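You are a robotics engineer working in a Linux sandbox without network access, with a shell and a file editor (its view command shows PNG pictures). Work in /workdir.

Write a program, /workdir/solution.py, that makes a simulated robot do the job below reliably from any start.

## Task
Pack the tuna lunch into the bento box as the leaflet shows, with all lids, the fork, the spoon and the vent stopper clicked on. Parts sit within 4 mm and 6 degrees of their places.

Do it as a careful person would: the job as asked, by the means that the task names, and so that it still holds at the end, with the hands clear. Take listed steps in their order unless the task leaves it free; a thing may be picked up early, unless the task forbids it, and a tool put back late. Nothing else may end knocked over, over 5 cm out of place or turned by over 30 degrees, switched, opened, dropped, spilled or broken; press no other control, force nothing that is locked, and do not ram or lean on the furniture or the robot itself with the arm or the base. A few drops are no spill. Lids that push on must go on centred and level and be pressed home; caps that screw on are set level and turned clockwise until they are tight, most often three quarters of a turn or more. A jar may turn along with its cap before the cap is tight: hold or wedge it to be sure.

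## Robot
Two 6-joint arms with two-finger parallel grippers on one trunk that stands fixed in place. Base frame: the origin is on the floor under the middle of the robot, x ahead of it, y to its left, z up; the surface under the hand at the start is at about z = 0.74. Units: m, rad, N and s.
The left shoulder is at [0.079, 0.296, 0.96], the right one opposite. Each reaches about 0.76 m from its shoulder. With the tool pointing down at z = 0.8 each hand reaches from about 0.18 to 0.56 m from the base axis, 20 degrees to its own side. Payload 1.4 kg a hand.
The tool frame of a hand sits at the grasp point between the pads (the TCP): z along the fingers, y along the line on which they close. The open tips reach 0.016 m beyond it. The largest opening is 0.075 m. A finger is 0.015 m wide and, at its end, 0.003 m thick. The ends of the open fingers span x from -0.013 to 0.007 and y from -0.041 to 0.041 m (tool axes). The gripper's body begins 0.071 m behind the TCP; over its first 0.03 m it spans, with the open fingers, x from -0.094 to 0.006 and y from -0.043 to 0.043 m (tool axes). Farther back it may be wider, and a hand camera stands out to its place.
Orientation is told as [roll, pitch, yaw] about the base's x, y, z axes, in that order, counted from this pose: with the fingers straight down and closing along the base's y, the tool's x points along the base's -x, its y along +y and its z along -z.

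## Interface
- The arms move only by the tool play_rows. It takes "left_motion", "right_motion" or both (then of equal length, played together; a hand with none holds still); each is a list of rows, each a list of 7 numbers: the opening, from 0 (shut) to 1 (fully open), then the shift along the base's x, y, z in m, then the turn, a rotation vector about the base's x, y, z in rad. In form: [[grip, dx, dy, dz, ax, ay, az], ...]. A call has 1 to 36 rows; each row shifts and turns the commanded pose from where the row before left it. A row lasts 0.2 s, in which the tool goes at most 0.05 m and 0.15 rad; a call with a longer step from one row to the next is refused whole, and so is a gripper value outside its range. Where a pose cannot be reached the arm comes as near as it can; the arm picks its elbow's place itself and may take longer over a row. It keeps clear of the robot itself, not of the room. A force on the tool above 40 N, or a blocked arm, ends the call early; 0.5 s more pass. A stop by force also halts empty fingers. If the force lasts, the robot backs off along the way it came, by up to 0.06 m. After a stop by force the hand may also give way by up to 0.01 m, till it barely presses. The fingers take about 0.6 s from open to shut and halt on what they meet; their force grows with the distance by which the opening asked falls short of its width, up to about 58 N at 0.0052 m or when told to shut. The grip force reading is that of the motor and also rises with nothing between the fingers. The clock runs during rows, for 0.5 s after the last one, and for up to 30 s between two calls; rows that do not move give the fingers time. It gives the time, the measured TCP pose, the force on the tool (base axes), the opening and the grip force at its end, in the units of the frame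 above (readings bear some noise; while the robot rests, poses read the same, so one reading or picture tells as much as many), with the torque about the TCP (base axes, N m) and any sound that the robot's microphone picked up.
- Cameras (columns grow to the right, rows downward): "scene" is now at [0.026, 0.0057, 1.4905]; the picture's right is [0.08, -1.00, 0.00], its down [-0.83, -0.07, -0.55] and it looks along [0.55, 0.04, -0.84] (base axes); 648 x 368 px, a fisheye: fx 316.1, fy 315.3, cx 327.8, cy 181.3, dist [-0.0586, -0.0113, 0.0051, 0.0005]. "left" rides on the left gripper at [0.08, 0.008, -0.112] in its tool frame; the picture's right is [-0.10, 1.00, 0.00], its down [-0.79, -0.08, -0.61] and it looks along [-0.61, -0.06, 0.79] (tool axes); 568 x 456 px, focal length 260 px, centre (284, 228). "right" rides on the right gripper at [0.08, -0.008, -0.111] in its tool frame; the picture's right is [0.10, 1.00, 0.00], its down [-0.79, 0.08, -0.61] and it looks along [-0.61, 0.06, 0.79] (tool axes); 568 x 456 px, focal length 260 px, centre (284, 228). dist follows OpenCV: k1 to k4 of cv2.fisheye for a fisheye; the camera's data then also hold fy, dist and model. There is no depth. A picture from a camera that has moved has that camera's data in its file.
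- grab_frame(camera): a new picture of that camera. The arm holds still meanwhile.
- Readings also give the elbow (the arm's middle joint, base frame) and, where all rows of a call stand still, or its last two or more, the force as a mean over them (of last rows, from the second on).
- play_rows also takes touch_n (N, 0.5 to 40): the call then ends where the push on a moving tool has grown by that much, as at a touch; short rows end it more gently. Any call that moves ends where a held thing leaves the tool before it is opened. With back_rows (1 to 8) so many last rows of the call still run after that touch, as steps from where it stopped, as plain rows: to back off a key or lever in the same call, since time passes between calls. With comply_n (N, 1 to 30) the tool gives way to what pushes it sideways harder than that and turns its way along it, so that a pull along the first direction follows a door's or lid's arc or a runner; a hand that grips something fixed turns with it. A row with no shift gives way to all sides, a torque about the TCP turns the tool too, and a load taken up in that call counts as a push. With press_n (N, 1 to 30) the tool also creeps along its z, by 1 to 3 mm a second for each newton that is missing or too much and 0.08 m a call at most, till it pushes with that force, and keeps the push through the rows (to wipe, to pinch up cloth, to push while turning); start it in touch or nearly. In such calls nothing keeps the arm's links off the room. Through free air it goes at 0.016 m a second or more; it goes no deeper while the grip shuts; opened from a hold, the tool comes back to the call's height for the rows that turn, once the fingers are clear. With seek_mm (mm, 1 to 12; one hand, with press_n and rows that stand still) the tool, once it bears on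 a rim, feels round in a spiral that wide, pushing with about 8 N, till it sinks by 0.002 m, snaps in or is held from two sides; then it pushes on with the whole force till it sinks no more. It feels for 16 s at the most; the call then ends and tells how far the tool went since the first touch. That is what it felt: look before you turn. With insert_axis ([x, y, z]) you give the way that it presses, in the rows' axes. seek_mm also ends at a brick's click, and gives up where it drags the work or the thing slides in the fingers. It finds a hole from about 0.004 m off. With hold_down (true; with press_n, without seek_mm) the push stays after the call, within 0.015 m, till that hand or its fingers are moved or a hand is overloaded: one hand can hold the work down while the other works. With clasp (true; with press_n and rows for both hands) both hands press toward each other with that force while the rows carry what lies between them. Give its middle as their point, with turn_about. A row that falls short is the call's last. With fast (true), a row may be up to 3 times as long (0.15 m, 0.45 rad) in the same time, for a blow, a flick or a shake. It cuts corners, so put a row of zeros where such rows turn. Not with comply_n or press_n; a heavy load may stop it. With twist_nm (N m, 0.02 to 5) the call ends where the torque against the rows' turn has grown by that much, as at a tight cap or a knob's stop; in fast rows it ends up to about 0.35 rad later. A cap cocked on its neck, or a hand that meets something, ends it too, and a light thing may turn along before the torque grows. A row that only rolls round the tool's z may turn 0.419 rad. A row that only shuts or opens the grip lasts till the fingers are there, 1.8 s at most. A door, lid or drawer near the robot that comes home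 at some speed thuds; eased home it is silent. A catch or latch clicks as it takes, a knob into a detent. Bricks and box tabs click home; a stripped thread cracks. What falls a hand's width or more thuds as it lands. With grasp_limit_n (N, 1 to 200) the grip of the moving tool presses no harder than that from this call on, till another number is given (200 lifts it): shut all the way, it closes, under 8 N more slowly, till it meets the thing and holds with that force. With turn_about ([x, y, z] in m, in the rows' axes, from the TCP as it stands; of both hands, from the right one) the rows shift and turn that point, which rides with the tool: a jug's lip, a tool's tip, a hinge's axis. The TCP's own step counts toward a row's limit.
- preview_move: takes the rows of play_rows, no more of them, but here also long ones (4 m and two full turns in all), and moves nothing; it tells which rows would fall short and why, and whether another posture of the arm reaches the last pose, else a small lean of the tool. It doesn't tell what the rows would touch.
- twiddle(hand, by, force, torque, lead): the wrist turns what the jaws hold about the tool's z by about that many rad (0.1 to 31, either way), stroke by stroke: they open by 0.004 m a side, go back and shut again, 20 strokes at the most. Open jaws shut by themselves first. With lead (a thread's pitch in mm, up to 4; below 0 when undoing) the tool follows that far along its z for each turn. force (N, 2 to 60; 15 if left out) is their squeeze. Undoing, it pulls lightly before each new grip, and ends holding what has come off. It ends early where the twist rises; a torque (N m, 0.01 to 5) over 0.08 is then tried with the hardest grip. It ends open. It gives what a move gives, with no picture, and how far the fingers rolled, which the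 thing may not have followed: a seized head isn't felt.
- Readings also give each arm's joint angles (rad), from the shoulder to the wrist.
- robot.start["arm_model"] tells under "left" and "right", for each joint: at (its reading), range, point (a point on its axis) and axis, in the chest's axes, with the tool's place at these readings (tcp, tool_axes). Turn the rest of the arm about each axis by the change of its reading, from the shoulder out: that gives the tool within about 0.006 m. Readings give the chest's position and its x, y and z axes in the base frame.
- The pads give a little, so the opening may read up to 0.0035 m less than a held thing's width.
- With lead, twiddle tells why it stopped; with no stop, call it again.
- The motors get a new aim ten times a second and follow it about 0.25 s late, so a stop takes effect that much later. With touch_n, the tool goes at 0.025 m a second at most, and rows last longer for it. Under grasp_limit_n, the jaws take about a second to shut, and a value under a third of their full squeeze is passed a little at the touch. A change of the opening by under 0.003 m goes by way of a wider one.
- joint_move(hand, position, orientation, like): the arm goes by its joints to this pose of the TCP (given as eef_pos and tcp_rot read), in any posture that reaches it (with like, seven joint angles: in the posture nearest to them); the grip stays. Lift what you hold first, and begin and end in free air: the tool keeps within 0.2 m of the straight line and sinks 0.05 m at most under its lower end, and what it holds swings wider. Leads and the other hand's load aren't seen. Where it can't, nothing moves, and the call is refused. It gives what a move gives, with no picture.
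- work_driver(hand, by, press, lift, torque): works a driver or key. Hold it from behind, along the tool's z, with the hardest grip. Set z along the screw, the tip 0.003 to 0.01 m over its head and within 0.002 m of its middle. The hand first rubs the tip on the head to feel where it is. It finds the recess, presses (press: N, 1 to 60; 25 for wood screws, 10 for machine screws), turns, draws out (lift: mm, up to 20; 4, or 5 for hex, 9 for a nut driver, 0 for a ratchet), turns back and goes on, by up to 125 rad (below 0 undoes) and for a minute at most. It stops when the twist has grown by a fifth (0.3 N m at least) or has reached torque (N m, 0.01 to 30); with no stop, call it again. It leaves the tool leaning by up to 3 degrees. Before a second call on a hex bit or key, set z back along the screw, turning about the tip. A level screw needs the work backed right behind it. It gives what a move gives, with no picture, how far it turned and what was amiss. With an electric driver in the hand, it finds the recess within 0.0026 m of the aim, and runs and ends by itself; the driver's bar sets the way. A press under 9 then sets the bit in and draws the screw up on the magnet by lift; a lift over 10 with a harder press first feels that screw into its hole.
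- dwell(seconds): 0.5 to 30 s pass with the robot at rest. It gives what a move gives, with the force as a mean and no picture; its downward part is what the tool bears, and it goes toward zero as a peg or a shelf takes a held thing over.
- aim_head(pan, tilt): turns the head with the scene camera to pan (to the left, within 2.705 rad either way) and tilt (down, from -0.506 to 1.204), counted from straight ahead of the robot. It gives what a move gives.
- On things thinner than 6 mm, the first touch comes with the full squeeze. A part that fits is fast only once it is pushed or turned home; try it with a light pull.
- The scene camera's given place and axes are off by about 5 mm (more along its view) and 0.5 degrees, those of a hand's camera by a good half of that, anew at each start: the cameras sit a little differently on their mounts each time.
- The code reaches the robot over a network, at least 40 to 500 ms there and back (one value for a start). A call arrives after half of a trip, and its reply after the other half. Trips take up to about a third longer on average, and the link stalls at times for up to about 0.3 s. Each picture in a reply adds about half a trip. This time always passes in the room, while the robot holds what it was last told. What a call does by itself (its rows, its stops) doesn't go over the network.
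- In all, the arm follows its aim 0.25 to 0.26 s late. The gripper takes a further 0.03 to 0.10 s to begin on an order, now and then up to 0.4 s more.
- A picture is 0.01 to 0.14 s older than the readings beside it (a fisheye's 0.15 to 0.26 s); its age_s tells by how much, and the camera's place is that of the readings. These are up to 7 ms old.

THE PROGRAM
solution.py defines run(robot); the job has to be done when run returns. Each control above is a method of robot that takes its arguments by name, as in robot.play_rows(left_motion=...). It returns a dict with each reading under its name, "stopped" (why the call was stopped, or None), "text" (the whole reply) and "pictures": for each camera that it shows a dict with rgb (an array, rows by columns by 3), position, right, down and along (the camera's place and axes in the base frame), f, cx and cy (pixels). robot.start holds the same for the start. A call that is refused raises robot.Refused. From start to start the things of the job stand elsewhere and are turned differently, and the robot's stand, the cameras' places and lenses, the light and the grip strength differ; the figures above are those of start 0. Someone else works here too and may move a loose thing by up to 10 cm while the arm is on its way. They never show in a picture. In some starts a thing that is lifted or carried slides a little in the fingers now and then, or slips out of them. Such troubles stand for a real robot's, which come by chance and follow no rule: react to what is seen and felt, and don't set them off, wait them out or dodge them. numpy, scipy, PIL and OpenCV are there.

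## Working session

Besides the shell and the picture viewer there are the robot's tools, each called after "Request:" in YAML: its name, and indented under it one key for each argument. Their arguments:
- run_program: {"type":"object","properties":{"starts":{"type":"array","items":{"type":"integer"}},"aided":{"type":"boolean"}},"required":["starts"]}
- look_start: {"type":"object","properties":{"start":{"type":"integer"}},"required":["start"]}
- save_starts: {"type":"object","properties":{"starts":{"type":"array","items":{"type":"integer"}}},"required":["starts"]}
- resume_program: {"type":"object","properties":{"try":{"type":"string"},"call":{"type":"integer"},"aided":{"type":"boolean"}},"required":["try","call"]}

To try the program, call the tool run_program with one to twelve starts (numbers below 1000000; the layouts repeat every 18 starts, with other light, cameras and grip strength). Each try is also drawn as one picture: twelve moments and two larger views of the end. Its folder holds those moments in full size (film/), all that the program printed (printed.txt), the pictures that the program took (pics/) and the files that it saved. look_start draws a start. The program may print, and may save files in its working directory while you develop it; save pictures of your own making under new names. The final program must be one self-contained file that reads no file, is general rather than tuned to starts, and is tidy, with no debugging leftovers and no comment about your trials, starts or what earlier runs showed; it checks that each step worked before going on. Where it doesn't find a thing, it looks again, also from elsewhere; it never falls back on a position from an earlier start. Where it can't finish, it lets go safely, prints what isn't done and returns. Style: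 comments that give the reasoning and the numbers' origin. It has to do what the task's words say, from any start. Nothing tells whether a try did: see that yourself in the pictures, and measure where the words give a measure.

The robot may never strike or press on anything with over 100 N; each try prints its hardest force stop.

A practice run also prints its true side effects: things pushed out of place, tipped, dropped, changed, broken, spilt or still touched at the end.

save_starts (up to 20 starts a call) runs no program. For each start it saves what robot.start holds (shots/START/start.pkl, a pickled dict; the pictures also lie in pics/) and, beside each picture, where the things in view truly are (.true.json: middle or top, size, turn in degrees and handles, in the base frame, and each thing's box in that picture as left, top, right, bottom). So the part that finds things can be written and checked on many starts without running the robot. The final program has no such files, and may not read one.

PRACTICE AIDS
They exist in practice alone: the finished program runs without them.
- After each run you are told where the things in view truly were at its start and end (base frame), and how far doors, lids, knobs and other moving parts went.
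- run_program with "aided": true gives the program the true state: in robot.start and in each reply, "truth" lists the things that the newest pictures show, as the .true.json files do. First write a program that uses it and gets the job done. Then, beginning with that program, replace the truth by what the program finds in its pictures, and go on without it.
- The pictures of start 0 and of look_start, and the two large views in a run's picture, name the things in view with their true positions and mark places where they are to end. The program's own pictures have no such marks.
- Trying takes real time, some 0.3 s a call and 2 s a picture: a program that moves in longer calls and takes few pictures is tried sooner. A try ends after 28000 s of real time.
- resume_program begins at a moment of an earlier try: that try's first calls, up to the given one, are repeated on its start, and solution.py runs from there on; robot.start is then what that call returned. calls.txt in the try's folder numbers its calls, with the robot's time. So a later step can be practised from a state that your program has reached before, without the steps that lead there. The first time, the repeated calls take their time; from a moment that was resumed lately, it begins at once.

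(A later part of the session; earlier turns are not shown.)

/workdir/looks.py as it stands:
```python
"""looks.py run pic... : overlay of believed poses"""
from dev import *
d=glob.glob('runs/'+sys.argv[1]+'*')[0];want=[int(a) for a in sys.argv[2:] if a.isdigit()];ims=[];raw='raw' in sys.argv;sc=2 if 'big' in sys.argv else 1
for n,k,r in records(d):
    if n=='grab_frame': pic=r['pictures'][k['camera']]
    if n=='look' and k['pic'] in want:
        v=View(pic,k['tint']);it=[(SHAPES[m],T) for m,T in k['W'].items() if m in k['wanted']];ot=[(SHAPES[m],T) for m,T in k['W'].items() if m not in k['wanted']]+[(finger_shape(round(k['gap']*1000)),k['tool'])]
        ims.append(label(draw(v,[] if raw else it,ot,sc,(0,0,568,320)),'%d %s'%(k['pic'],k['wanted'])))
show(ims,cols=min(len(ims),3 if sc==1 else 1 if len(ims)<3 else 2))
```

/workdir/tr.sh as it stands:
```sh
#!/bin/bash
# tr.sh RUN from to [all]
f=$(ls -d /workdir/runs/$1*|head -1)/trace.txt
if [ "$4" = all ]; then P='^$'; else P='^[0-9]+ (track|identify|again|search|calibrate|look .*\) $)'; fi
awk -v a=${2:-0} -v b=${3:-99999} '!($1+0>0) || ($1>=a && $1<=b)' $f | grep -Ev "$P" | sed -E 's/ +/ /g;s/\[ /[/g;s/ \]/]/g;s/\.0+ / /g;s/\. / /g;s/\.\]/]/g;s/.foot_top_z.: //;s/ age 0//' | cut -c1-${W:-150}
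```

View /workdir/v/a.png

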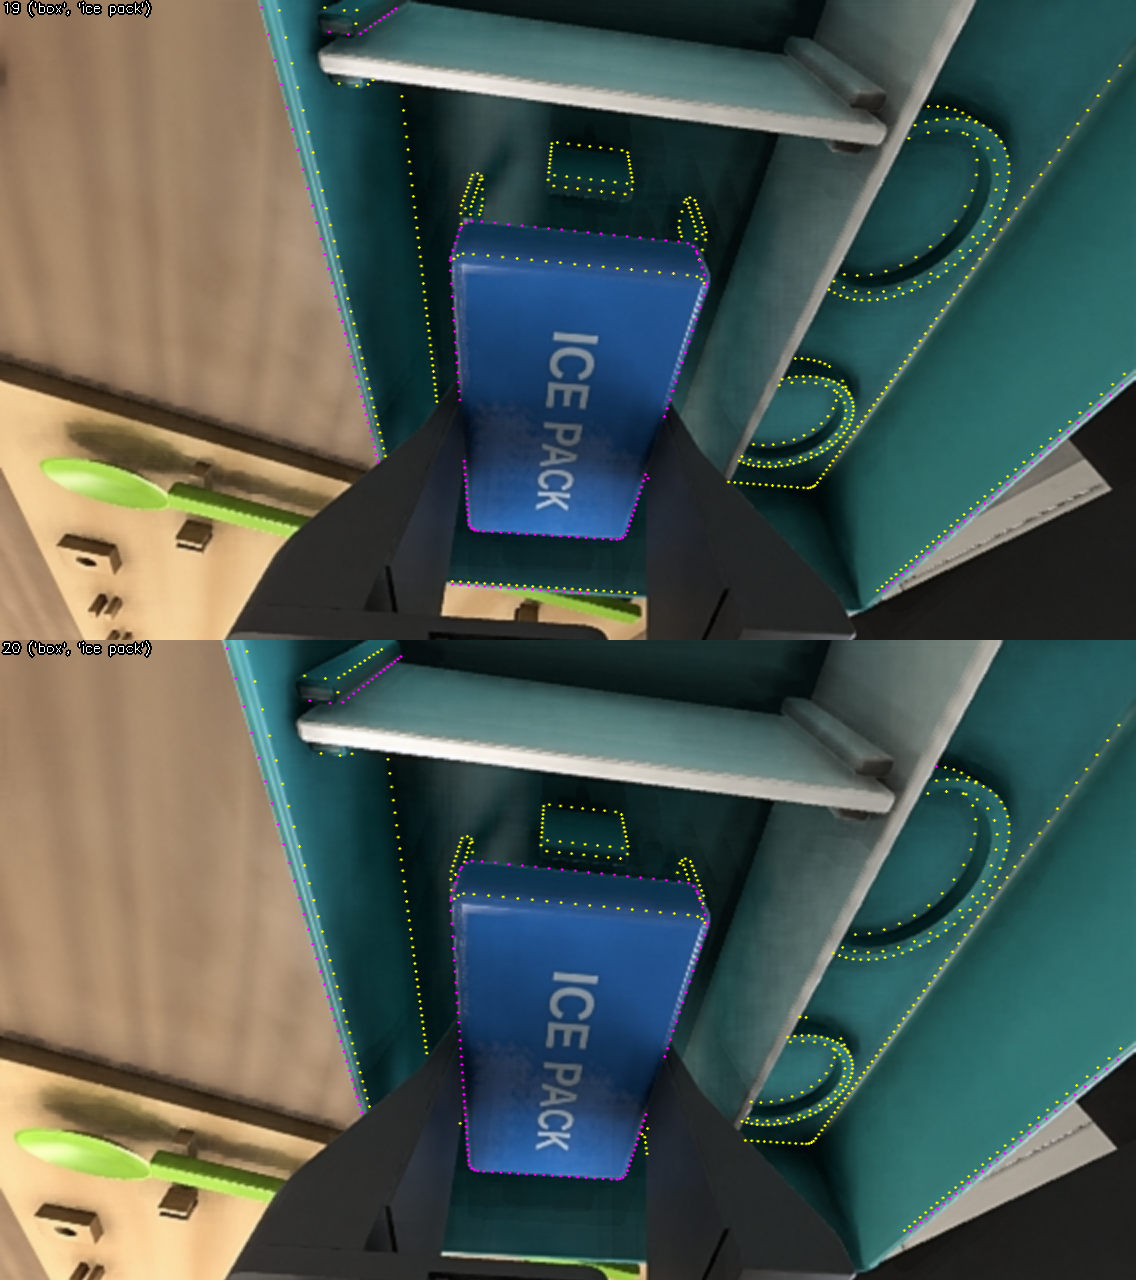

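```bash
cd /workdir; ./tr.sh 009_start3 200 214 all | cut -c1-260;W=300 ./tr.sh 009_start3 0 200 all | grep -i "celery"; W=300 ./tr.sh 009_start11 17 22 all; for s in 3 4 6 11; do W=300 ./tr.sh 009_start$s 0 999 all | grep -E "identify (spoon|fork|long|box|lid)"; done; python looks.py 009_start3 48 49 50
```

```text
200 track box 0.403 1.945 1.357
200 track mayonnaise pot 0.421 0.283 1.010
200 look right pic 47 (box mayonnaise pot) 
200 seated mayonnaise pot [-0.4 -0.2 1.4 0.7 -0.1 0]
200 truth mayonnaise pot [-78.8 -48.6 24] yaw -39 {'tilt': 0, [0.744, 0.784]} box (0.433 0.054 0.771) -94.000
200 ===== celery pot sim 369 real 398 cpu 43
200 route celery pot 0.042 ((right 0 10 [364 -442 781] 57 0) (right 1 10 [385 58 778] 44 0))
202 track box 0 0 0
202 identify celery pot (( pot 1 0.545 0.370) ( lid 1 0.565 0.220))
202 look right pic 48 (celery pot) MISSING
204 track box 0.671 0.117 0.389
204 identify celery pot (( pot 1 0.566 0.280))
204 look right pic 49 (celery pot) 
204 route celery pot 0.064 ((right 0 10 [297 -356 779] 57 0) (right 1 10 [385 58 778] 44 0))
206 track box 0.707 0.157 0.325
206 track celery pot 0.096 0.374 1.017
206 again celery pot 0.393 0.374
206 look right pic 50 (celery pot) 
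206 route celery pot 0.047 ((right 0 10 [299 -362 770] 57 0) (right 1 10 [385 58 778] 44 0))
208 track box 0 0 0
208 track celery pot 0.337 0.370 2.044
208 again celery pot 0.379 0.374
208 look right pic 51 (celery pot) 
212 at grasp [2.2 -1.6 0.6 0.1 -0 -0]
213 gap celery pot 0.045 <[3.7 2.7 35.4] [171.3 -5.1 -119.5]>
213 TROUBLE celery pot the fingers didn't close on it properly
214 route celery pot 0.059 ((right 0 10 [303 -359 770] 57 0) (right 1 10 [385 58 778] 44 0))
4 search scene celery pot lid 0.775 <[300.2 -353.8 745] [0 0 0]>
4 search scene celery pot 0.682 <[366 -442.5 745] [0 0 8]>
200 ===== celery pot sim 369 real 398 cpu 43
200 route celery pot 0.042 ((right 0 10 [364 -442 781] 57 0) (right 1 10 [385 58 778] 44 0))
17 track box 0.302 4.570 4.043
17 again box 0.485 4.505
17 look right pic 7 (box) 
17 calibrate right True
17 ===== long divider sim 50 real 65 cpu 8
17 route long divider 0.067 ((left 0 15 [388 399 790] 21 0) (left 1 15 [399 182 788] 8 0.000))
20 track box 0.451 2.713 2.304
20 identify long divider ((ider 1 0.594 1.000) (ider 1 0.607 0.800))
20 identify fork ((fork 1 0.517 0.450) (fork 1 0.307 0.460) (poon 1 0.566 0.300) (poon 1 0.366 0.310))
20 look left pic 8 (long divider) 
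20 route long divider 4.992 ((left 0 15 [324 396 804] 21 0) (left 3 15 [285 -24 954] 20 0) (right 3 30 [320 -153 954] 20 0) (right 1 30 [329 175 797] 8 0.011))
22 track box 0.455 2.301 2.937
22 track long divider 0.577 0.969 0.955
22 look left pic 9 (long divider) 
6 identify box ((box 1 0.247 5.060) (box 1 0.472 5.270))
20 identify long divider ((ider 1 0.728 0.830) (ider 1 0.577 1.020))
22 identify spoon ((poon 1 0.614 0.220) (poon 1 0.391 0.200) (fork 1 0.670 0.210) (fork 1 0.345 0.420))
6 identify box ((box 1 0.286 4.760) (box 1 0.538 5.150))
20 identify long divider ((ider 1 0.603 0.970) (ider 1 0.609 0.790))
20 identify fork ((fork 1 0.535 0.450) (fork 1 0.290 0.450) (poon 1 0.518 0.300) (poon 1 0.357 0.300))
22 identify spoon ((poon 1 0.646 0.120) (poon 1 0.264 0.110))
346 identify lid ((lid 1 0.409 1.260) (lid 1 0.595 1.170))
384 identify spoon ((poon 1 0.733 0.300) (poon 1 0.304 0.290))
386 identify spoon ((poon 1 0.736 0.300) (poon 1 0.308 0.300))
388 identify fork ((fork 1 0.652 0.440) (fork 1 0.324 0.450) (poon 1 0.535 0.290) (poon 1 0.351 0.290))
390 identify fork ((fork 1 0.667 0.450) (fork 1 0.290 0.450) (poon 1 0.543 0.300) (poon 1 0.351 0.300))
435 identify spoon ((poon 1 0.567 0.110) (poon 1 0.328 0.110))
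6 identify box ((box 1 0.245 4.430) (box 1 0.515 4.380))
20 identify long divider ((ider 1 0.763 0.880) (ider 1 0.618 1.070))
22 identify spoon ((poon 1 0.605 0.210) (poon 1 0.362 0.200) (fork 1 0.624 0.200) (fork 1 0.333 0.410))
6 identify box ((box 1 0.548 4.860) (box 1 0.276 5.090))
20 identify long divider ((ider 1 0.594 1.000) (ider 1 0.607 0.800))
20 identify fork ((fork 1 0.517 0.450) (fork 1 0.307 0.460) (poon 1 0.566 0.300) (poon 1 0.366 0.310))
73 identify fork ((fork 1 0.350 0.410) (fork 1 0.289 0.400))
```

View /workdir/v/a.png

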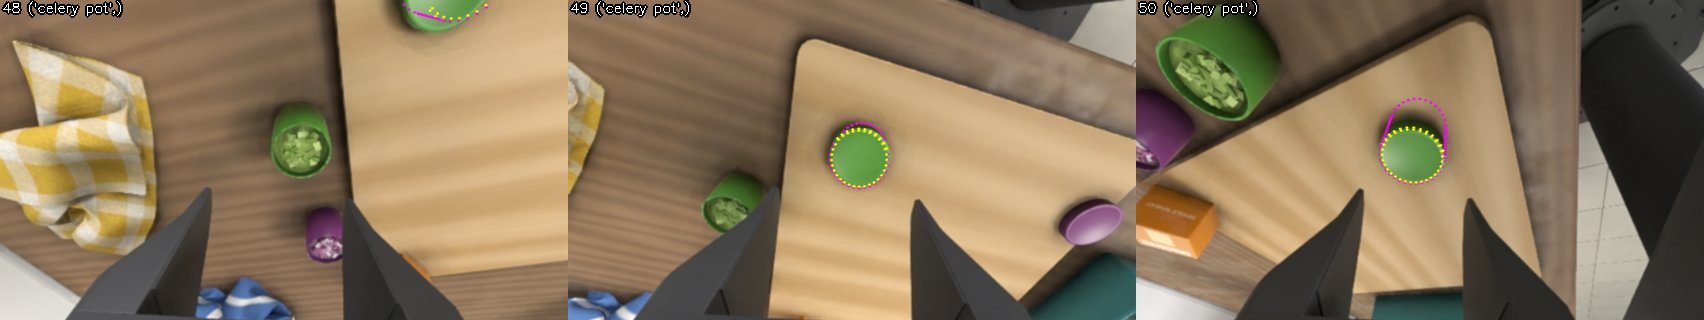

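```bash
cd /workdir && wc -l src/* && cat build.py devtail.py
```

```text
    94 src/a_geom.py
   134 src/b1_solid.py
   117 src/b2_parts.py
    61 src/c_kin.py
   232 src/d1_vision.py
   152 src/d2_search.py
   164 src/e_belief.py
   114 src/f_grasp.py
   209 src/g_plan.py
   150 src/h_arm.py
   169 src/i_eyes.py
   369 src/j_job.py
  1965 total
"""build.py [dev [resume=path] [stop=name]] | final"""
import sys,glob,re
src=''.join(open(f).read() for f in sorted(glob.glob('/workdir/src/[a-y]*.py')))
o=dict(a.split('=',1) for a in sys.argv[2:])
if sys.argv[1]=='dev': src+='\nRESUME=%r;STOP=%r\n'%(o.get('resume') and '/workdir/'+o['resume'],o.get('stop'))+open('/workdir/devtail.py').read()
else: src=open('/workdir/src/z_head.txt').read()+re.sub(r'(?m)^ *trace\w*\(.*\n','',src)
compile(src,'solution.py','exec');open('/workdir/solution.py','w').write(src)


# ================= development only =================
import pickle,time,os,traceback
_T=open('trace.txt','w');_L=open('log.pkl','wb');_S=dict(calls=0,t0=time.time(),time=0,truth={},pic=0)
np.set_printoptions(linewidth=250,suppress=True,precision=1)
def _f(a):
    if isinstance(a,np.ndarray) and a.shape==(4,4): return '<%s %s>'%(a[:3,3]*1000,np.degrees(Rotation.from_matrix(a[:3,:3]).as_euler('xyz')))
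    if isinstance(a,(float,np.floating)): return '%.3f'%a
    if isinstance(a,np.ndarray) and a.shape==(3,) and 0.7<a[2]<1.2 and abs(a[0])<1: return str(np.round(a*1000).astype(int))
    if isinstance(a,(list,tuple)): return '('+' '.join(map(_f,a))+')'
    return str(a)
def trace(*a): print('%d'%_S['calls'],*map(_f,a),file=_T,flush=True)
SHOW=np.array([1e3,1e3,1e3,57.3,57.3,57.3]);MODE=int(os.getcwd().split('start')[-1])%2 if 'start' in os.getcwd() else 0
_NAME={'bento box':'box','tuna salad tub':'tub','salad tub lid':'tub lid','cracker pack':'crackers','bento lid':'lid','lunch fork':'fork','lunch spoon':'spoon','vent stopper':'stopper'}
def trace_truth(name):
    t=_S['truth']
    if name in t and 'box' in t:
        b=t['box'];T=inv(flat(*b['centre'][:2],TABLE,b['yaw']*DEG))
        trace('truth',name,apply(T,t[name]['centre'])*1000,'yaw %.1f'%(wrap((t[name]['yaw']-b['yaw'])*DEG)/DEG),{k:v for k,v in t[name].items() if k not in('name','centre','yaw','size','box','call')},'age',_S['calls']-t[name]['call'],'box',b['centre'],b['yaw'])
def trace_move(arm,q,free,push): pickle.dump(('move',dict(call=_S['calls'],hand=arm.hand,q=q,got=arm.belief.q[arm.hand],cmd=arm.kinematics.angles(arm.command)[0],way=arm.way,free=free,push=push,bias=arm.bias,held=arm.held),{}),_L)
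def trace_reply(arm,r):
    x=[l for l in r['text'].split('\n') if l and not l.startswith(('left_','right_','chest','head','time','left joints allow','right joints allow','truth','stops so far'))]
    if x: trace('reply',arm.hand,' / '.join(x)[:150].replace('the force on the tool changed by as much as was asked; the commanded pose now lies on the row\'s line, as far along as the tool got','touch'))
def trace_look(eyes,view,hand,wanted,seen):
    B=eyes.belief;C=inv(B.pose((hand,'camera')))
    pickle.dump(('look',dict(call=_S['calls'],pic=_S['pic'],hand=hand,wanted=wanted,seen=seen,tint=eyes.tints[hand],gap=eyes.arms[hand].gap,tool=C@B.pose(hand),camera=inv(C),W={n:C@B.pose(n) for n in B.parent}),{}),_L);_L.flush()
    trace('look',hand,'pic',_S['pic'],wanted,'MISSING' if set(wanted)-seen else '')
_BK=('x','P','slots','parent','nominal','q','way','mount','q_seen','head');_AK=('command','bias','way','gap','opening','held','held_gap','parked','clicks')
def trace_checkpoint(job,name):
    trace('=====',name,'sim %.0f real %.0f cpu %.0f'%(_S['time'],time.time()-_S['t0'],time.process_time()))
    e=job.eyes;pickle.dump(dict(B={k:getattr(job.belief,k) for k in _BK},A={h:{k:getattr(a,k) for k in _AK} for h,a in job.arms.items()},E=(e.tints,e.sure,dict(e.wrong),np.packbits(e.ground.board),np.packbits(e.ground.bare)),done=job.done,calls=_S['calls'],start=_S['start'],pic=_S['pic']),open('ck_%d.pkl'%_S['calls'],'wb'))
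class _Rec:
    def __init__(s,r): s.r=r;s.start=r.start;s.Refused=r.Refused
    def __getattr__(s,n):
        f=getattr(s.r,n)
        def g(**k):
            r=f(**k);_S['calls']+=1;_S['time']=r.get('time_s',_S['time']);_S['pic']+=n=='grab_frame';pickle.dump((n,k,r),_L)
            for t in r.get('truth') or []: _S['truth'][_NAME.get(t['name'],t['name'])]=dict(t,call=_S['calls'])
            return r
        return g
def run(robot):
    robot=_Rec(robot)
    if RESUME:
        c=pickle.load(open(RESUME,'rb'));robot.start=c['start'];_S.update(calls=c['calls'],pic=c['pic'])
    _S['start']=robot.start;pickle.dump(('start',{},robot.start),_L);job=Job(robot)
    if RESUME:
        B=job.belief;B.__dict__.update(c['B']);B.shape.update({n:SHAPES[n] for n in B.nominal})
        for h,a in c['A'].items(): job.arms[h].__dict__.update(a)
        e=job.eyes;e.tints,e.sure,w,b,b2=c['E'];e.wrong.update(w);e.ground.board,e.ground.bare=[np.unpackbits(x)[:250*560].reshape(250,560)>0 for x in(b,b2)];job.done=c['done']
    if STOP:
        for n in list(SEATS)[list(SEATS).index(STOP)+1:]: job.done.append(n)
    try: job.run()
    except Exception: trace(traceback.format_exc());print(traceback.format_exc()[-600:])
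    trace('END','sim %.0f real %.0f cpu %.0f'%(_S['time'],time.time()-_S['t0'],time.process_time()));_L.flush()
```

```bash
cd /workdir && cat src/a_geom.py src/b1_solid.py src/b2_parts.py src/c_kin.py
```

```text
import collections
import functools
import itertools
import re

import cv2
import numpy as np
from scipy.spatial import ConvexHull
from scipy.spatial.transform import Rotation

cv2.setNumThreads(1)
MM = 0.001
DEG = np.pi / 180
UP = np.array([0.0, 0.0, 1.0])
TABLE = 0.74
FINGERS_DOWN = np.diag([-1.0, 1.0, -1.0])


# ---------------------------------------------------------------- poses (4 x 4 matrices)

def unit(v):
    return v / np.maximum(np.linalg.norm(v, axis=-1, keepdims=True), 1e-12)


def norm(v):
    return np.linalg.norm(v, axis=-1)


def turn(vector):
    return cv2.Rodrigues(np.asarray(vector, float))[0]


def turn_vector(R):
    return Rotation.from_matrix(R).as_rotvec()


def pose(R=np.eye(3), p=(0, 0, 0)):
    T = np.eye(4)
    T[:3, :3], T[:3, 3] = R, p
    return T


def flat(x=0.0, y=0.0, z=0.0, yaw=0.0):
    return pose(turn([0, 0, yaw]), (x, y, z))


def inv(T):
    return pose(T[:3, :3].T, -T[:3, :3].T @ T[:3, 3])


def apply(T, points):
    return np.asarray(points) @ T[:3, :3].T + T[:3, 3]


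def shifted(T, by):
    return pose(T[:3, :3], T[:3, 3] + by)


def twist(x, about=np.zeros(3)):
    """The motion that turns by x[3:] about a point and shifts by x[:3]."""
    R = turn(x[3:])
    return pose(R, x[:3] + about - R @ about)


def difference(A, B):
    """Shift and turn vector that lead from pose B to pose A."""
    return np.r_[A[:3, 3] - B[:3, 3], turn_vector(A[:3, :3] @ B[:3, :3].T)]


def moved(T, x):
    return pose(turn(x[3:]) @ T[:3, :3], T[:3, 3] + x[:3])


def yaw_of(T):
    return np.arctan2(T[1, 0], T[0, 0])


def tilt_of(T):
    return np.arccos(np.clip(T[2, 2], -1, 1))


def wrap(angle):
    return (angle + np.pi) % (2 * np.pi) - np.pi


def hand_pose(p, yaw=0.0, lean=0.0):
    """Fingers down, then pointing ahead by `lean` about their closing line, then turned by `yaw`."""
    return pose(turn([0, 0, yaw]) @ turn([0, -lean, 0]) @ FINGERS_DOWN, p)


def tool_reading(reply, hand):
    R = Rotation.from_euler("xyz", reply[hand + "_tcp_rot"]).as_matrix() @ FINGERS_DOWN
    return pose(R, reply[hand + "_eef_pos"])


# ---------------------------------------------------------------- shapes built of upright prisms

def oblong(a, b, radius=0.0, at=(0, 0)):
    """Outline with half sides a and b, anticlockwise."""
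    if radius <= 0:
        return np.array([[a, -b], [a, b], [-a, b], [-a, -b]], float) + at
    corners = []
    for k, (sx, sy) in enumerate(((1, 1), (-1, 1), (-1, -1), (1, -1))):
        t = (k + np.linspace(0, 1, 5)) * np.pi / 2
        corners.append(np.c_[sx * (a - radius) + radius * np.cos(t), sy * (b - radius) + radius * np.sin(t)])
    return np.vstack(corners) + at


def oval(a, b=None, at=(0, 0), sides=32):
    t = np.arange(sides) * 2 * np.pi / sides
    return np.c_[a * np.cos(t), (b or a) * np.sin(t)] / np.cos(np.pi / sides) ** 0.5 + at


def side_normals(outline):
    along = unit(np.roll(outline, -1, 0) - outline)
    return np.c_[along[:, 1], -along[:, 0], np.zeros(len(along))]


def ray_span(planes, starts, directions):
    """Distances at which rays enter and leave a convex body."""
    rate = directions @ planes[0].T
    t = (planes[1] - starts @ planes[0].T) / np.where(np.abs(rate) < 1e-9, 1e-9, rate)
    return np.where(rate <= -1e-9, t, -9).max(1), np.where(rate > -1e-9, t, 9).min(1)


# Kinds of edge: a sharp one, a line on a round side, the foot of an inner wall, a rim with food behind it.
RIM, FLANK, HOLLOW, BRIM = range(4)


class Solid:
    """A convex prism (given in mm), perhaps hollow from the top, with points along its edges."""

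    def __init__(self, colour, outline, bottom, top, bevel=0.0, inner=None, floor=0.0,
                 weight=1.0, filled=False, foot_bevel=None, axes=np.eye(3), step=3.0):
        self.colour = colour
        outline = np.array(outline, float)
        self.body = self._planes(outline, bottom, top, axes)
        self.cavity = None if inner is None else self._planes(inner, floor, top + 100, axes)
        self.corners = np.vstack([np.c_[outline, np.full(len(outline), z)] for z in (bottom, top)]) @ axes.T * MM
        self.filling = np.c_[inner, np.full(len(inner), top)] * MM if filled else None
        self.middle = self.corners.mean(0)
        self.radius = norm(self.corners - self.middle).max()
        rows = []

        def add(a, b, normal1, normal2, kind, rounding=bevel):
            length = norm(b - a)
            count = max(1, round(length / step))
            for share in (np.arange(count) + 0.5) / count:
                vectors = np.array([(a + (b - a) * share) * MM, (b - a) / length, normal1, normal2]) @ axes.T
                rows.append(np.r_[vectors.ravel(), kind, rounding * MM, weight * length / count / 3])

        for ring, sign, low in ((outline, 1, bottom), (inner, -1, floor)):
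            if ring is None or not weight:
                continue
            normals = side_normals(ring) * sign
            for i, (a, b) in enumerate(zip(ring, np.roll(ring, -1, 0))):
                add(np.r_[a, top], np.r_[b, top], normals[i], UP, BRIM if filled and sign < 0 else RIM)
                sharp = normals[i - 1] @ normals[i] < 0.7
                if sign > 0:
                    add(np.r_[a, low], np.r_[b, low], normals[i], -UP, RIM, bevel if foot_bevel is None else foot_bevel)
                    add(np.r_[a, low], np.r_[a, top], normals[i - 1], normals[i], RIM if sharp else FLANK)
                elif not filled:
                    add(np.r_[a, low], np.r_[b, low], normals[i], UP, HOLLOW)
        self.edges = np.array(rows).reshape(-1, 15)

    @staticmethod
    def _planes(outline, bottom, top, axes):
        normals = side_normals(outline)
        return np.vstack([normals, UP, -UP]) @ axes.T, np.r_[(normals[:, :2] * outline).sum(1), top, -bottom] * MM

    def depth(self, starts, directions, lengths):
        """Distance at which each ray first passes through material (inf if it doesn't)."""
        result = np.full(len(starts), np.inf)
        to_middle = self.middle - starts
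        nearest = np.clip((to_middle * directions).sum(1), 0, lengths)
        k = np.flatnonzero(((to_middle - directions * nearest[:, None]) ** 2).sum(1) < self.radius ** 2)
        if len(k):
            enter, leave = ray_span(self.body, starts[k], directions[k])
            enter, leave = np.maximum(enter, 0), np.minimum(leave, lengths[k])
            through = leave - enter
            if self.cavity is not None:
                a, b = ray_span(self.cavity, starts[k], directions[k])
                a, b = np.maximum(a, enter), np.minimum(b, leave)
                through -= np.maximum(b - a, 0)
                enter = np.where((b > a) & (a <= enter + 1e-6), b, enter)
            result[k] = np.where(through > 0.3 * MM, enter, np.inf)
        return result

    def distance(self, points):
        """About how far points lie outside the material (below zero: inside)."""
        outside = (points @ self.body[0].T - self.body[1]).max(1)
        if self.cavity is None:
            return outside
        return np.maximum(outside, (self.cavity[1] - points @ self.cavity[0].T).min(1))


class Shape:
    """A rigid thing made of solids. Its origin is the middle of the face that it stands on."""

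    def __init__(self, *solids, only_outline=False):
        self.solids, self.only_outline = solids, only_outline
        self.edges = np.vstack([s.edges for s in solids])
        self.colours = np.concatenate([np.full(len(s.edges), s.colour) for s in solids])
        self.corners = np.vstack([s.corners for s in solids])
        self.low, self.high = self.corners.min(0), self.corners.max(0)
        self.middle = (self.low + self.high) / 2
        self.radius = norm(self.corners - self.middle).max()

    def distance(self, points):
        return np.min([s.distance(points) for s in self.solids], axis=0)


def cast(things, starts, directions, lengths):
    """First hit of rays on a list of (shape, pose): its distance, its colour and which thing it is."""
    best, colour, which = np.full(len(starts), np.inf), np.full(len(starts), -1), np.full(len(starts), -1)
    for i, (shape, T) in enumerate(things):
        to_middle = apply(T, shape.middle) - starts
        nearest = np.clip((to_middle * directions).sum(1), 0, lengths)
        k = np.flatnonzero(((to_middle - directions * nearest[:, None]) ** 2).sum(1) < shape.radius ** 2)
        if not len(k):
            continue
        local = (starts[k] - T[:3, 3]) @ T[:3, :3], directions[k] @ T[:3, :3], lengths[k]
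        for solid in shape.solids:
            depth = solid.depth(*local)
            nearer = depth < best[k]
            best[k[nearer]], colour[k[nearer]], which[k[nearer]] = depth[nearer], solid.colour, i
    return best, colour, which


# ---------------------------------------------------------------- the parts (mm, measured from close-up pictures)

TEAL, BLUE, PURPLE, RED, ORANGE, YELLOW, GREEN, LIME, RUST, WHITE, DARK, WOOD, BAMBOO = range(13)


def box_shape():
    solids = [Solid(TEAL, oblong(128, 88, 6), 0, 62, 1.2, oblong(125, 85, 3), 3)]
    solids += [Solid(TEAL, oval(24, at=(x, -49)), 3, 13, 0, oval(21.5, at=(x, -49)), 3) for x in (-78, 0, 78)]
    for s in (-1, 1):
        solids += [Solid(TEAL, oblong(1.2, 15, at=(78 + s * 27.7, 37)), 3, 13),
                   Solid(TEAL, oblong(15, 1.2, at=(78, 37 + s * 27.7)), 3, 13),
                   Solid(TEAL, oblong(1.2, 10, at=(-48 + s * 52.7, 37)), 3, 25.5),
                   Solid(TEAL, oblong(1.5, 3, at=(30 + s * 3.5, 82)), 3, 49)]
        for t in (-1, 1):
            solids += [Solid(TEAL, oblong(4, 1.2, at=(-48 + s * 40, 37 + t * 29.7)), 3, 25.5),
                       Solid(TEAL, oblong(3, 1.5, at=(s * 122, -12 + t * 3.5)), 3, 49)]
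    return Shape(*solids)


def lid_shape():
    solids = [Solid(WHITE, oblong(130.8, 90.8, 6), 0, 11), Solid(TEAL, oblong(44.7, 6.8, 3.9), 11, 35, 3.4),
              Solid(DARK, oval(4.3, at=(100, 0), sides=16), 10.8, 11.1, weight=2)]
    for x, y in itertools.product((-54, 12), (-55, 55)):
        solids.append(Solid(WHITE, oblong(3.8, 6.7, at=(x, y)), 11, 15.5, step=2))
        solids += [Solid(WHITE, oblong(3.8, 1.1, at=(x, y + side)), 11, 22.5, step=2) for side in (-7.8, 7.8)]
    return Shape(*solids)


def cutlery_shape(*head):
    return Shape(Solid(LIME, oblong(42.4, 6, at=(-22.3, 0)), 0, 8, 1.5), *head, only_outline=True)


def anticlockwise(outline):
    outline = np.array(outline, float)
    return outline if cv2.contourArea(np.float32(outline), True) > 0 else outline[::-1]


def finger_shape(gap):
    """The two fingers in the tool frame at an opening in mm, as the hand's camera sees them."""
    along_x, along_y = np.array([[0, 0, 1.0], [1, 0, 0], [0, 1, 0]]), np.array([[1.0, 0, 0], [0, 0, -1], [0, 1, 0]])
    solids = []
    for s in (-1, 1):
        for (z0, thick0), (z1, thick1) in itertools.pairwise(((16, 3.1), (0, 5.6), (-20, 10.9), (-45, 22), (-70, 22))):
            face = np.array([(0, z0), (thick0, z0), (thick1, z1), (0, z1)]) * [s, 1] + [s * gap / 2, 0]
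            solids.append(Solid(DARK, anticlockwise(face), 4.3 if z0 >= 0 else -45, 5.3, axes=along_x,
                                weight=z0 >= 0, step=1.2))
        solids.append(Solid(DARK, anticlockwise([(4.8, 16), (-6, 16), (-32, -20), (4.8, -20)]),
                            *sorted((-s * gap / 2, -s * (gap / 2 + 1))), axes=along_y, step=1.5))
    return Shape(*solids, only_outline=True)



SHAPES = {
    "box": box_shape(),
    "long divider": Shape(Solid(WHITE, oblong(123.6, 1.5), 0, 51.7, 0.3),
                          *[Solid(WHITE, oblong(1.4, 3, at=(30 + s * 3.5, 4.5)), 0, 45.5) for s in (-1, 1)]),
    "short divider": Shape(Solid(WHITE, oblong(46.6, 1.5), 0, 51.7, 0.3)),
    "ice pack": Shape(Solid(BLUE, oblong(50, 27, 3.6), 0, 15.7, 1.8)),
    "tub": Shape(Solid(WHITE, oblong(50, 27, 5), 0, 31.5, 0, oblong(48.4, 25.4, 3.4), 26, filled=True)),
    "tub lid": Shape(Solid(RED, oblong(52.4, 29.4, 5.6), 0, 9.7)),
    "crackers": Shape(Solid(ORANGE, oblong(25, 25), 0, 43.8, 1)),
    "lid": lid_shape(),
    "spoon": cutlery_shape(Solid(LIME, oval(23.4, 15, at=(41.4, 0)), 6.4, 6.7)),
    "fork": cutlery_shape(Solid(LIME, [(20, -5.8), (32, -11), (40, -11), (40, 11), (32, 11), (20, 5.8)], 5.1, 5.5),
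                          *[Solid(LIME, oblong(12.2, 1.55, at=(52.2, y)), 5.1, 5.5) for y in (-9.4, -3.1, 3.1, 9.4)]),
    "stopper": Shape(Solid(RUST, oval(7.8), 5, 16.5, 0.3, step=1.5), Solid(RUST, oval(4, sides=16), 0, 5, step=1.5)),
}
POTS = {"mayonnaise pot": YELLOW, "celery pot": GREEN, "onion pot": PURPLE}
for pot, pot_colour in POTS.items():
    SHAPES[pot] = Shape(Solid(pot_colour, oval(19.7), 0, 39.5, 0, oval(18.6), 34, filled=True, foot_bevel=0.7))
    SHAPES[pot + " lid"] = Shape(Solid(pot_colour, oval(22.75), 0, 9.8))

# Where each part goes, in the leaflet's order: on which part and at what pose (mm); how many equal
# ways round it fits; how high above its seat it first meets its guides; whether it clicks.
Seat = collections.namedtuple("Seat", "base pose turns entry clicks")
ROUND = 24  # round things are tried every 15 degrees


def seat(base, x, y, z, turns, entry, clicks=False, yaw=0.0):
    return Seat(base, flat(x * MM, y * MM, z * MM, yaw), turns, entry * MM, clicks)


SEATS = {"long divider": seat("box", 0, -12, 3, 1, 46),
         "short divider": seat("box", 30, 37.3, 3, 2, 46, yaw=np.pi / 2),
         "ice pack": seat("box", -48, 37, 3, 2, 22.5),
         "tub": seat("box", -48, 37, 19, 2, 6.5),
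         "tub lid": seat("tub", 0, 0, 24, 2, 8, True),
         **{pot: seat("box", x, -49, 3, ROUND, 10) for pot, x in zip(POTS, (-78, 0, 78))},
         **{pot + " lid": seat(pot, 0, 0, 32, ROUND, 8, True) for pot in POTS},
         "crackers": seat("box", 78, 37, 3, 4, 10),
         "lid": seat("box", 0, 0, 54, 1, 8, True),
         "spoon": seat("lid", 0, 55, 15, 1, 7.5, True),
         "fork": seat("lid", 0, -55, 15, 1, 7.5, True),
         "stopper": seat("lid", 100, 0, 6, ROUND, 5, True)}
DIVIDERS = ("long divider", "short divider")


def turns_of(name):
    return SEATS[name].turns if name in SEATS else 1


def stance(name, pitch=0.0, roll=0.0):
    """A part tipped over by these angles, with its middle over the origin and its lowest point at zero."""
    R = turn([0, pitch, 0]) @ turn([roll, 0, 0])
    middle = R @ (SHAPES[name].middle * [0, 0, 1])
    return pose(R, (-middle[0], -middle[1], -(SHAPES[name].corners @ R[2]).min()))


def stances(name):
    """The ways in which a part may be found lying; the proper one comes first."""
    if name in POTS:
        return [stance(name), stance(name, np.pi / 2)]
    if name == "stopper":
        return [stance(name), stance(name, np.pi / 2), stance(name, np.pi)]
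    return [stance(name)]

# ---------------------------------------------------------------- arm kinematics

class Kinematics:
    """Closed-form model of one arm, with its lengths and ranges taken from robot.start.

    Angles: azimuth, then shoulder, elbow and wrist pitch in that vertical plane, the wrist's
    swing out of the plane, and the roll about the tool's z.
    """

    def __init__(self, start, hand):
        model = start["arm_model"][hand]
        used = [0, 1, 3, 4, 5, 6]  # the third entry is a stand-in without any range
        points = np.array(model["point"])[used] + start["chest position"]
        axes, at = np.array(model["axis"])[used], np.array(model["at"])[used]
        tool = np.array(model["tool_axes"])
        wrist = points[5] + axes[5] * ((points[4] - points[5]) @ axes[5])
        self.foot = np.r_[points[0, :2], points[1, 2]]
        self.offset = norm(points[1] - self.foot)
        self.upper, self.fore, self.link = norm(np.diff([*points[1:4], wrist], axis=0))
        self.tcp = tool @ (np.array(model["tcp"]) + start["chest position"] - wrist)
        forearm = points[3] - points[2]
        crank = np.arctan2(norm(forearm[:2]), forearm[2]) - at[1] - at[2]
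        zero = np.array([0, 0, crank, -crank, -np.pi / 2, 0])
        self.low, self.high = np.array(model["range"])[used].T + zero
        self.low[0], self.high[0] = -2.0, 2.0  # nothing of the job lies behind the robot

    def chain(self, q):
        """Tool pose, and axis and a point of each joint."""
        out, side = np.array([np.cos(q[0]), np.sin(q[0]), 0]), np.array([-np.sin(q[0]), np.cos(q[0]), 0])
        links = [np.sin(a) * out + np.cos(a) * UP for a in np.cumsum(q[1:4])]
        points = np.cumsum([self.foot, self.offset * out, self.upper * links[0],
                            self.fore * links[1], self.link * links[2], np.zeros(3)], axis=0)
        across = np.cross(side, links[2])
        z = np.cos(q[4]) * links[2] + np.sin(q[4]) * side
        x = np.cos(q[5]) * across + np.sin(q[5]) * np.cross(z, across)
        R = np.array([x, np.cross(z, x), z]).T
        return pose(R, points[5] + R @ self.tcp), np.array([UP, side, side, side, -across, z]), points

    def angles(self, T, offsets=0.0):
        """Joint angles (less offsets) for tool poses (..., 4, 4), and how far inside all limits they are."""
        x, z = T[..., :3, 0], T[..., :3, 2]
        wrist = T[..., :3, 3] - T[..., :3, :3] @ self.tcp - self.foot
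        azimuth = np.arctan2(wrist[..., 1], wrist[..., 0])
        c, s = np.cos(azimuth), np.sin(azimuth)
        side = np.stack([-s, c, 0 * c], -1)
        pitch = np.arctan2(c * z[..., 0] + s * z[..., 1], z[..., 2]) % (2 * np.pi)
        across = np.stack([c * np.cos(pitch), s * np.cos(pitch), -np.sin(pitch)], -1)
        roll = np.arctan2((x * np.cross(z, across)).sum(-1), (x * across).sum(-1))
        out = norm(wrist[..., :2]) - self.offset - self.link * np.sin(pitch)
        up = wrist[..., 2] - self.link * np.cos(pitch)
        bend = (out ** 2 + up ** 2 - self.upper ** 2 - self.fore ** 2) / (2 * self.upper * self.fore)
        elbow = np.arccos(np.clip(bend, -1, 1))
        shoulder = np.arctan2(out, up) - np.arctan2(self.fore * np.sin(elbow), self.upper + self.fore * np.cos(elbow))
        swing = np.arcsin(np.clip((z * side).sum(-1), -1, 1))
        q = np.stack([azimuth, shoulder, elbow, pitch - shoulder - elbow, swing, roll], -1) - offsets
        room = np.minimum(q - self.low, self.high - q)
        # An almost straight elbow bends a lot for very little reach, so its room is counted by reach.
        room[..., 2] = np.minimum(room[..., 2], 3 * (np.cos(max(self.low[2], 0)) - bend))
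        return q, room.min(-1)
```

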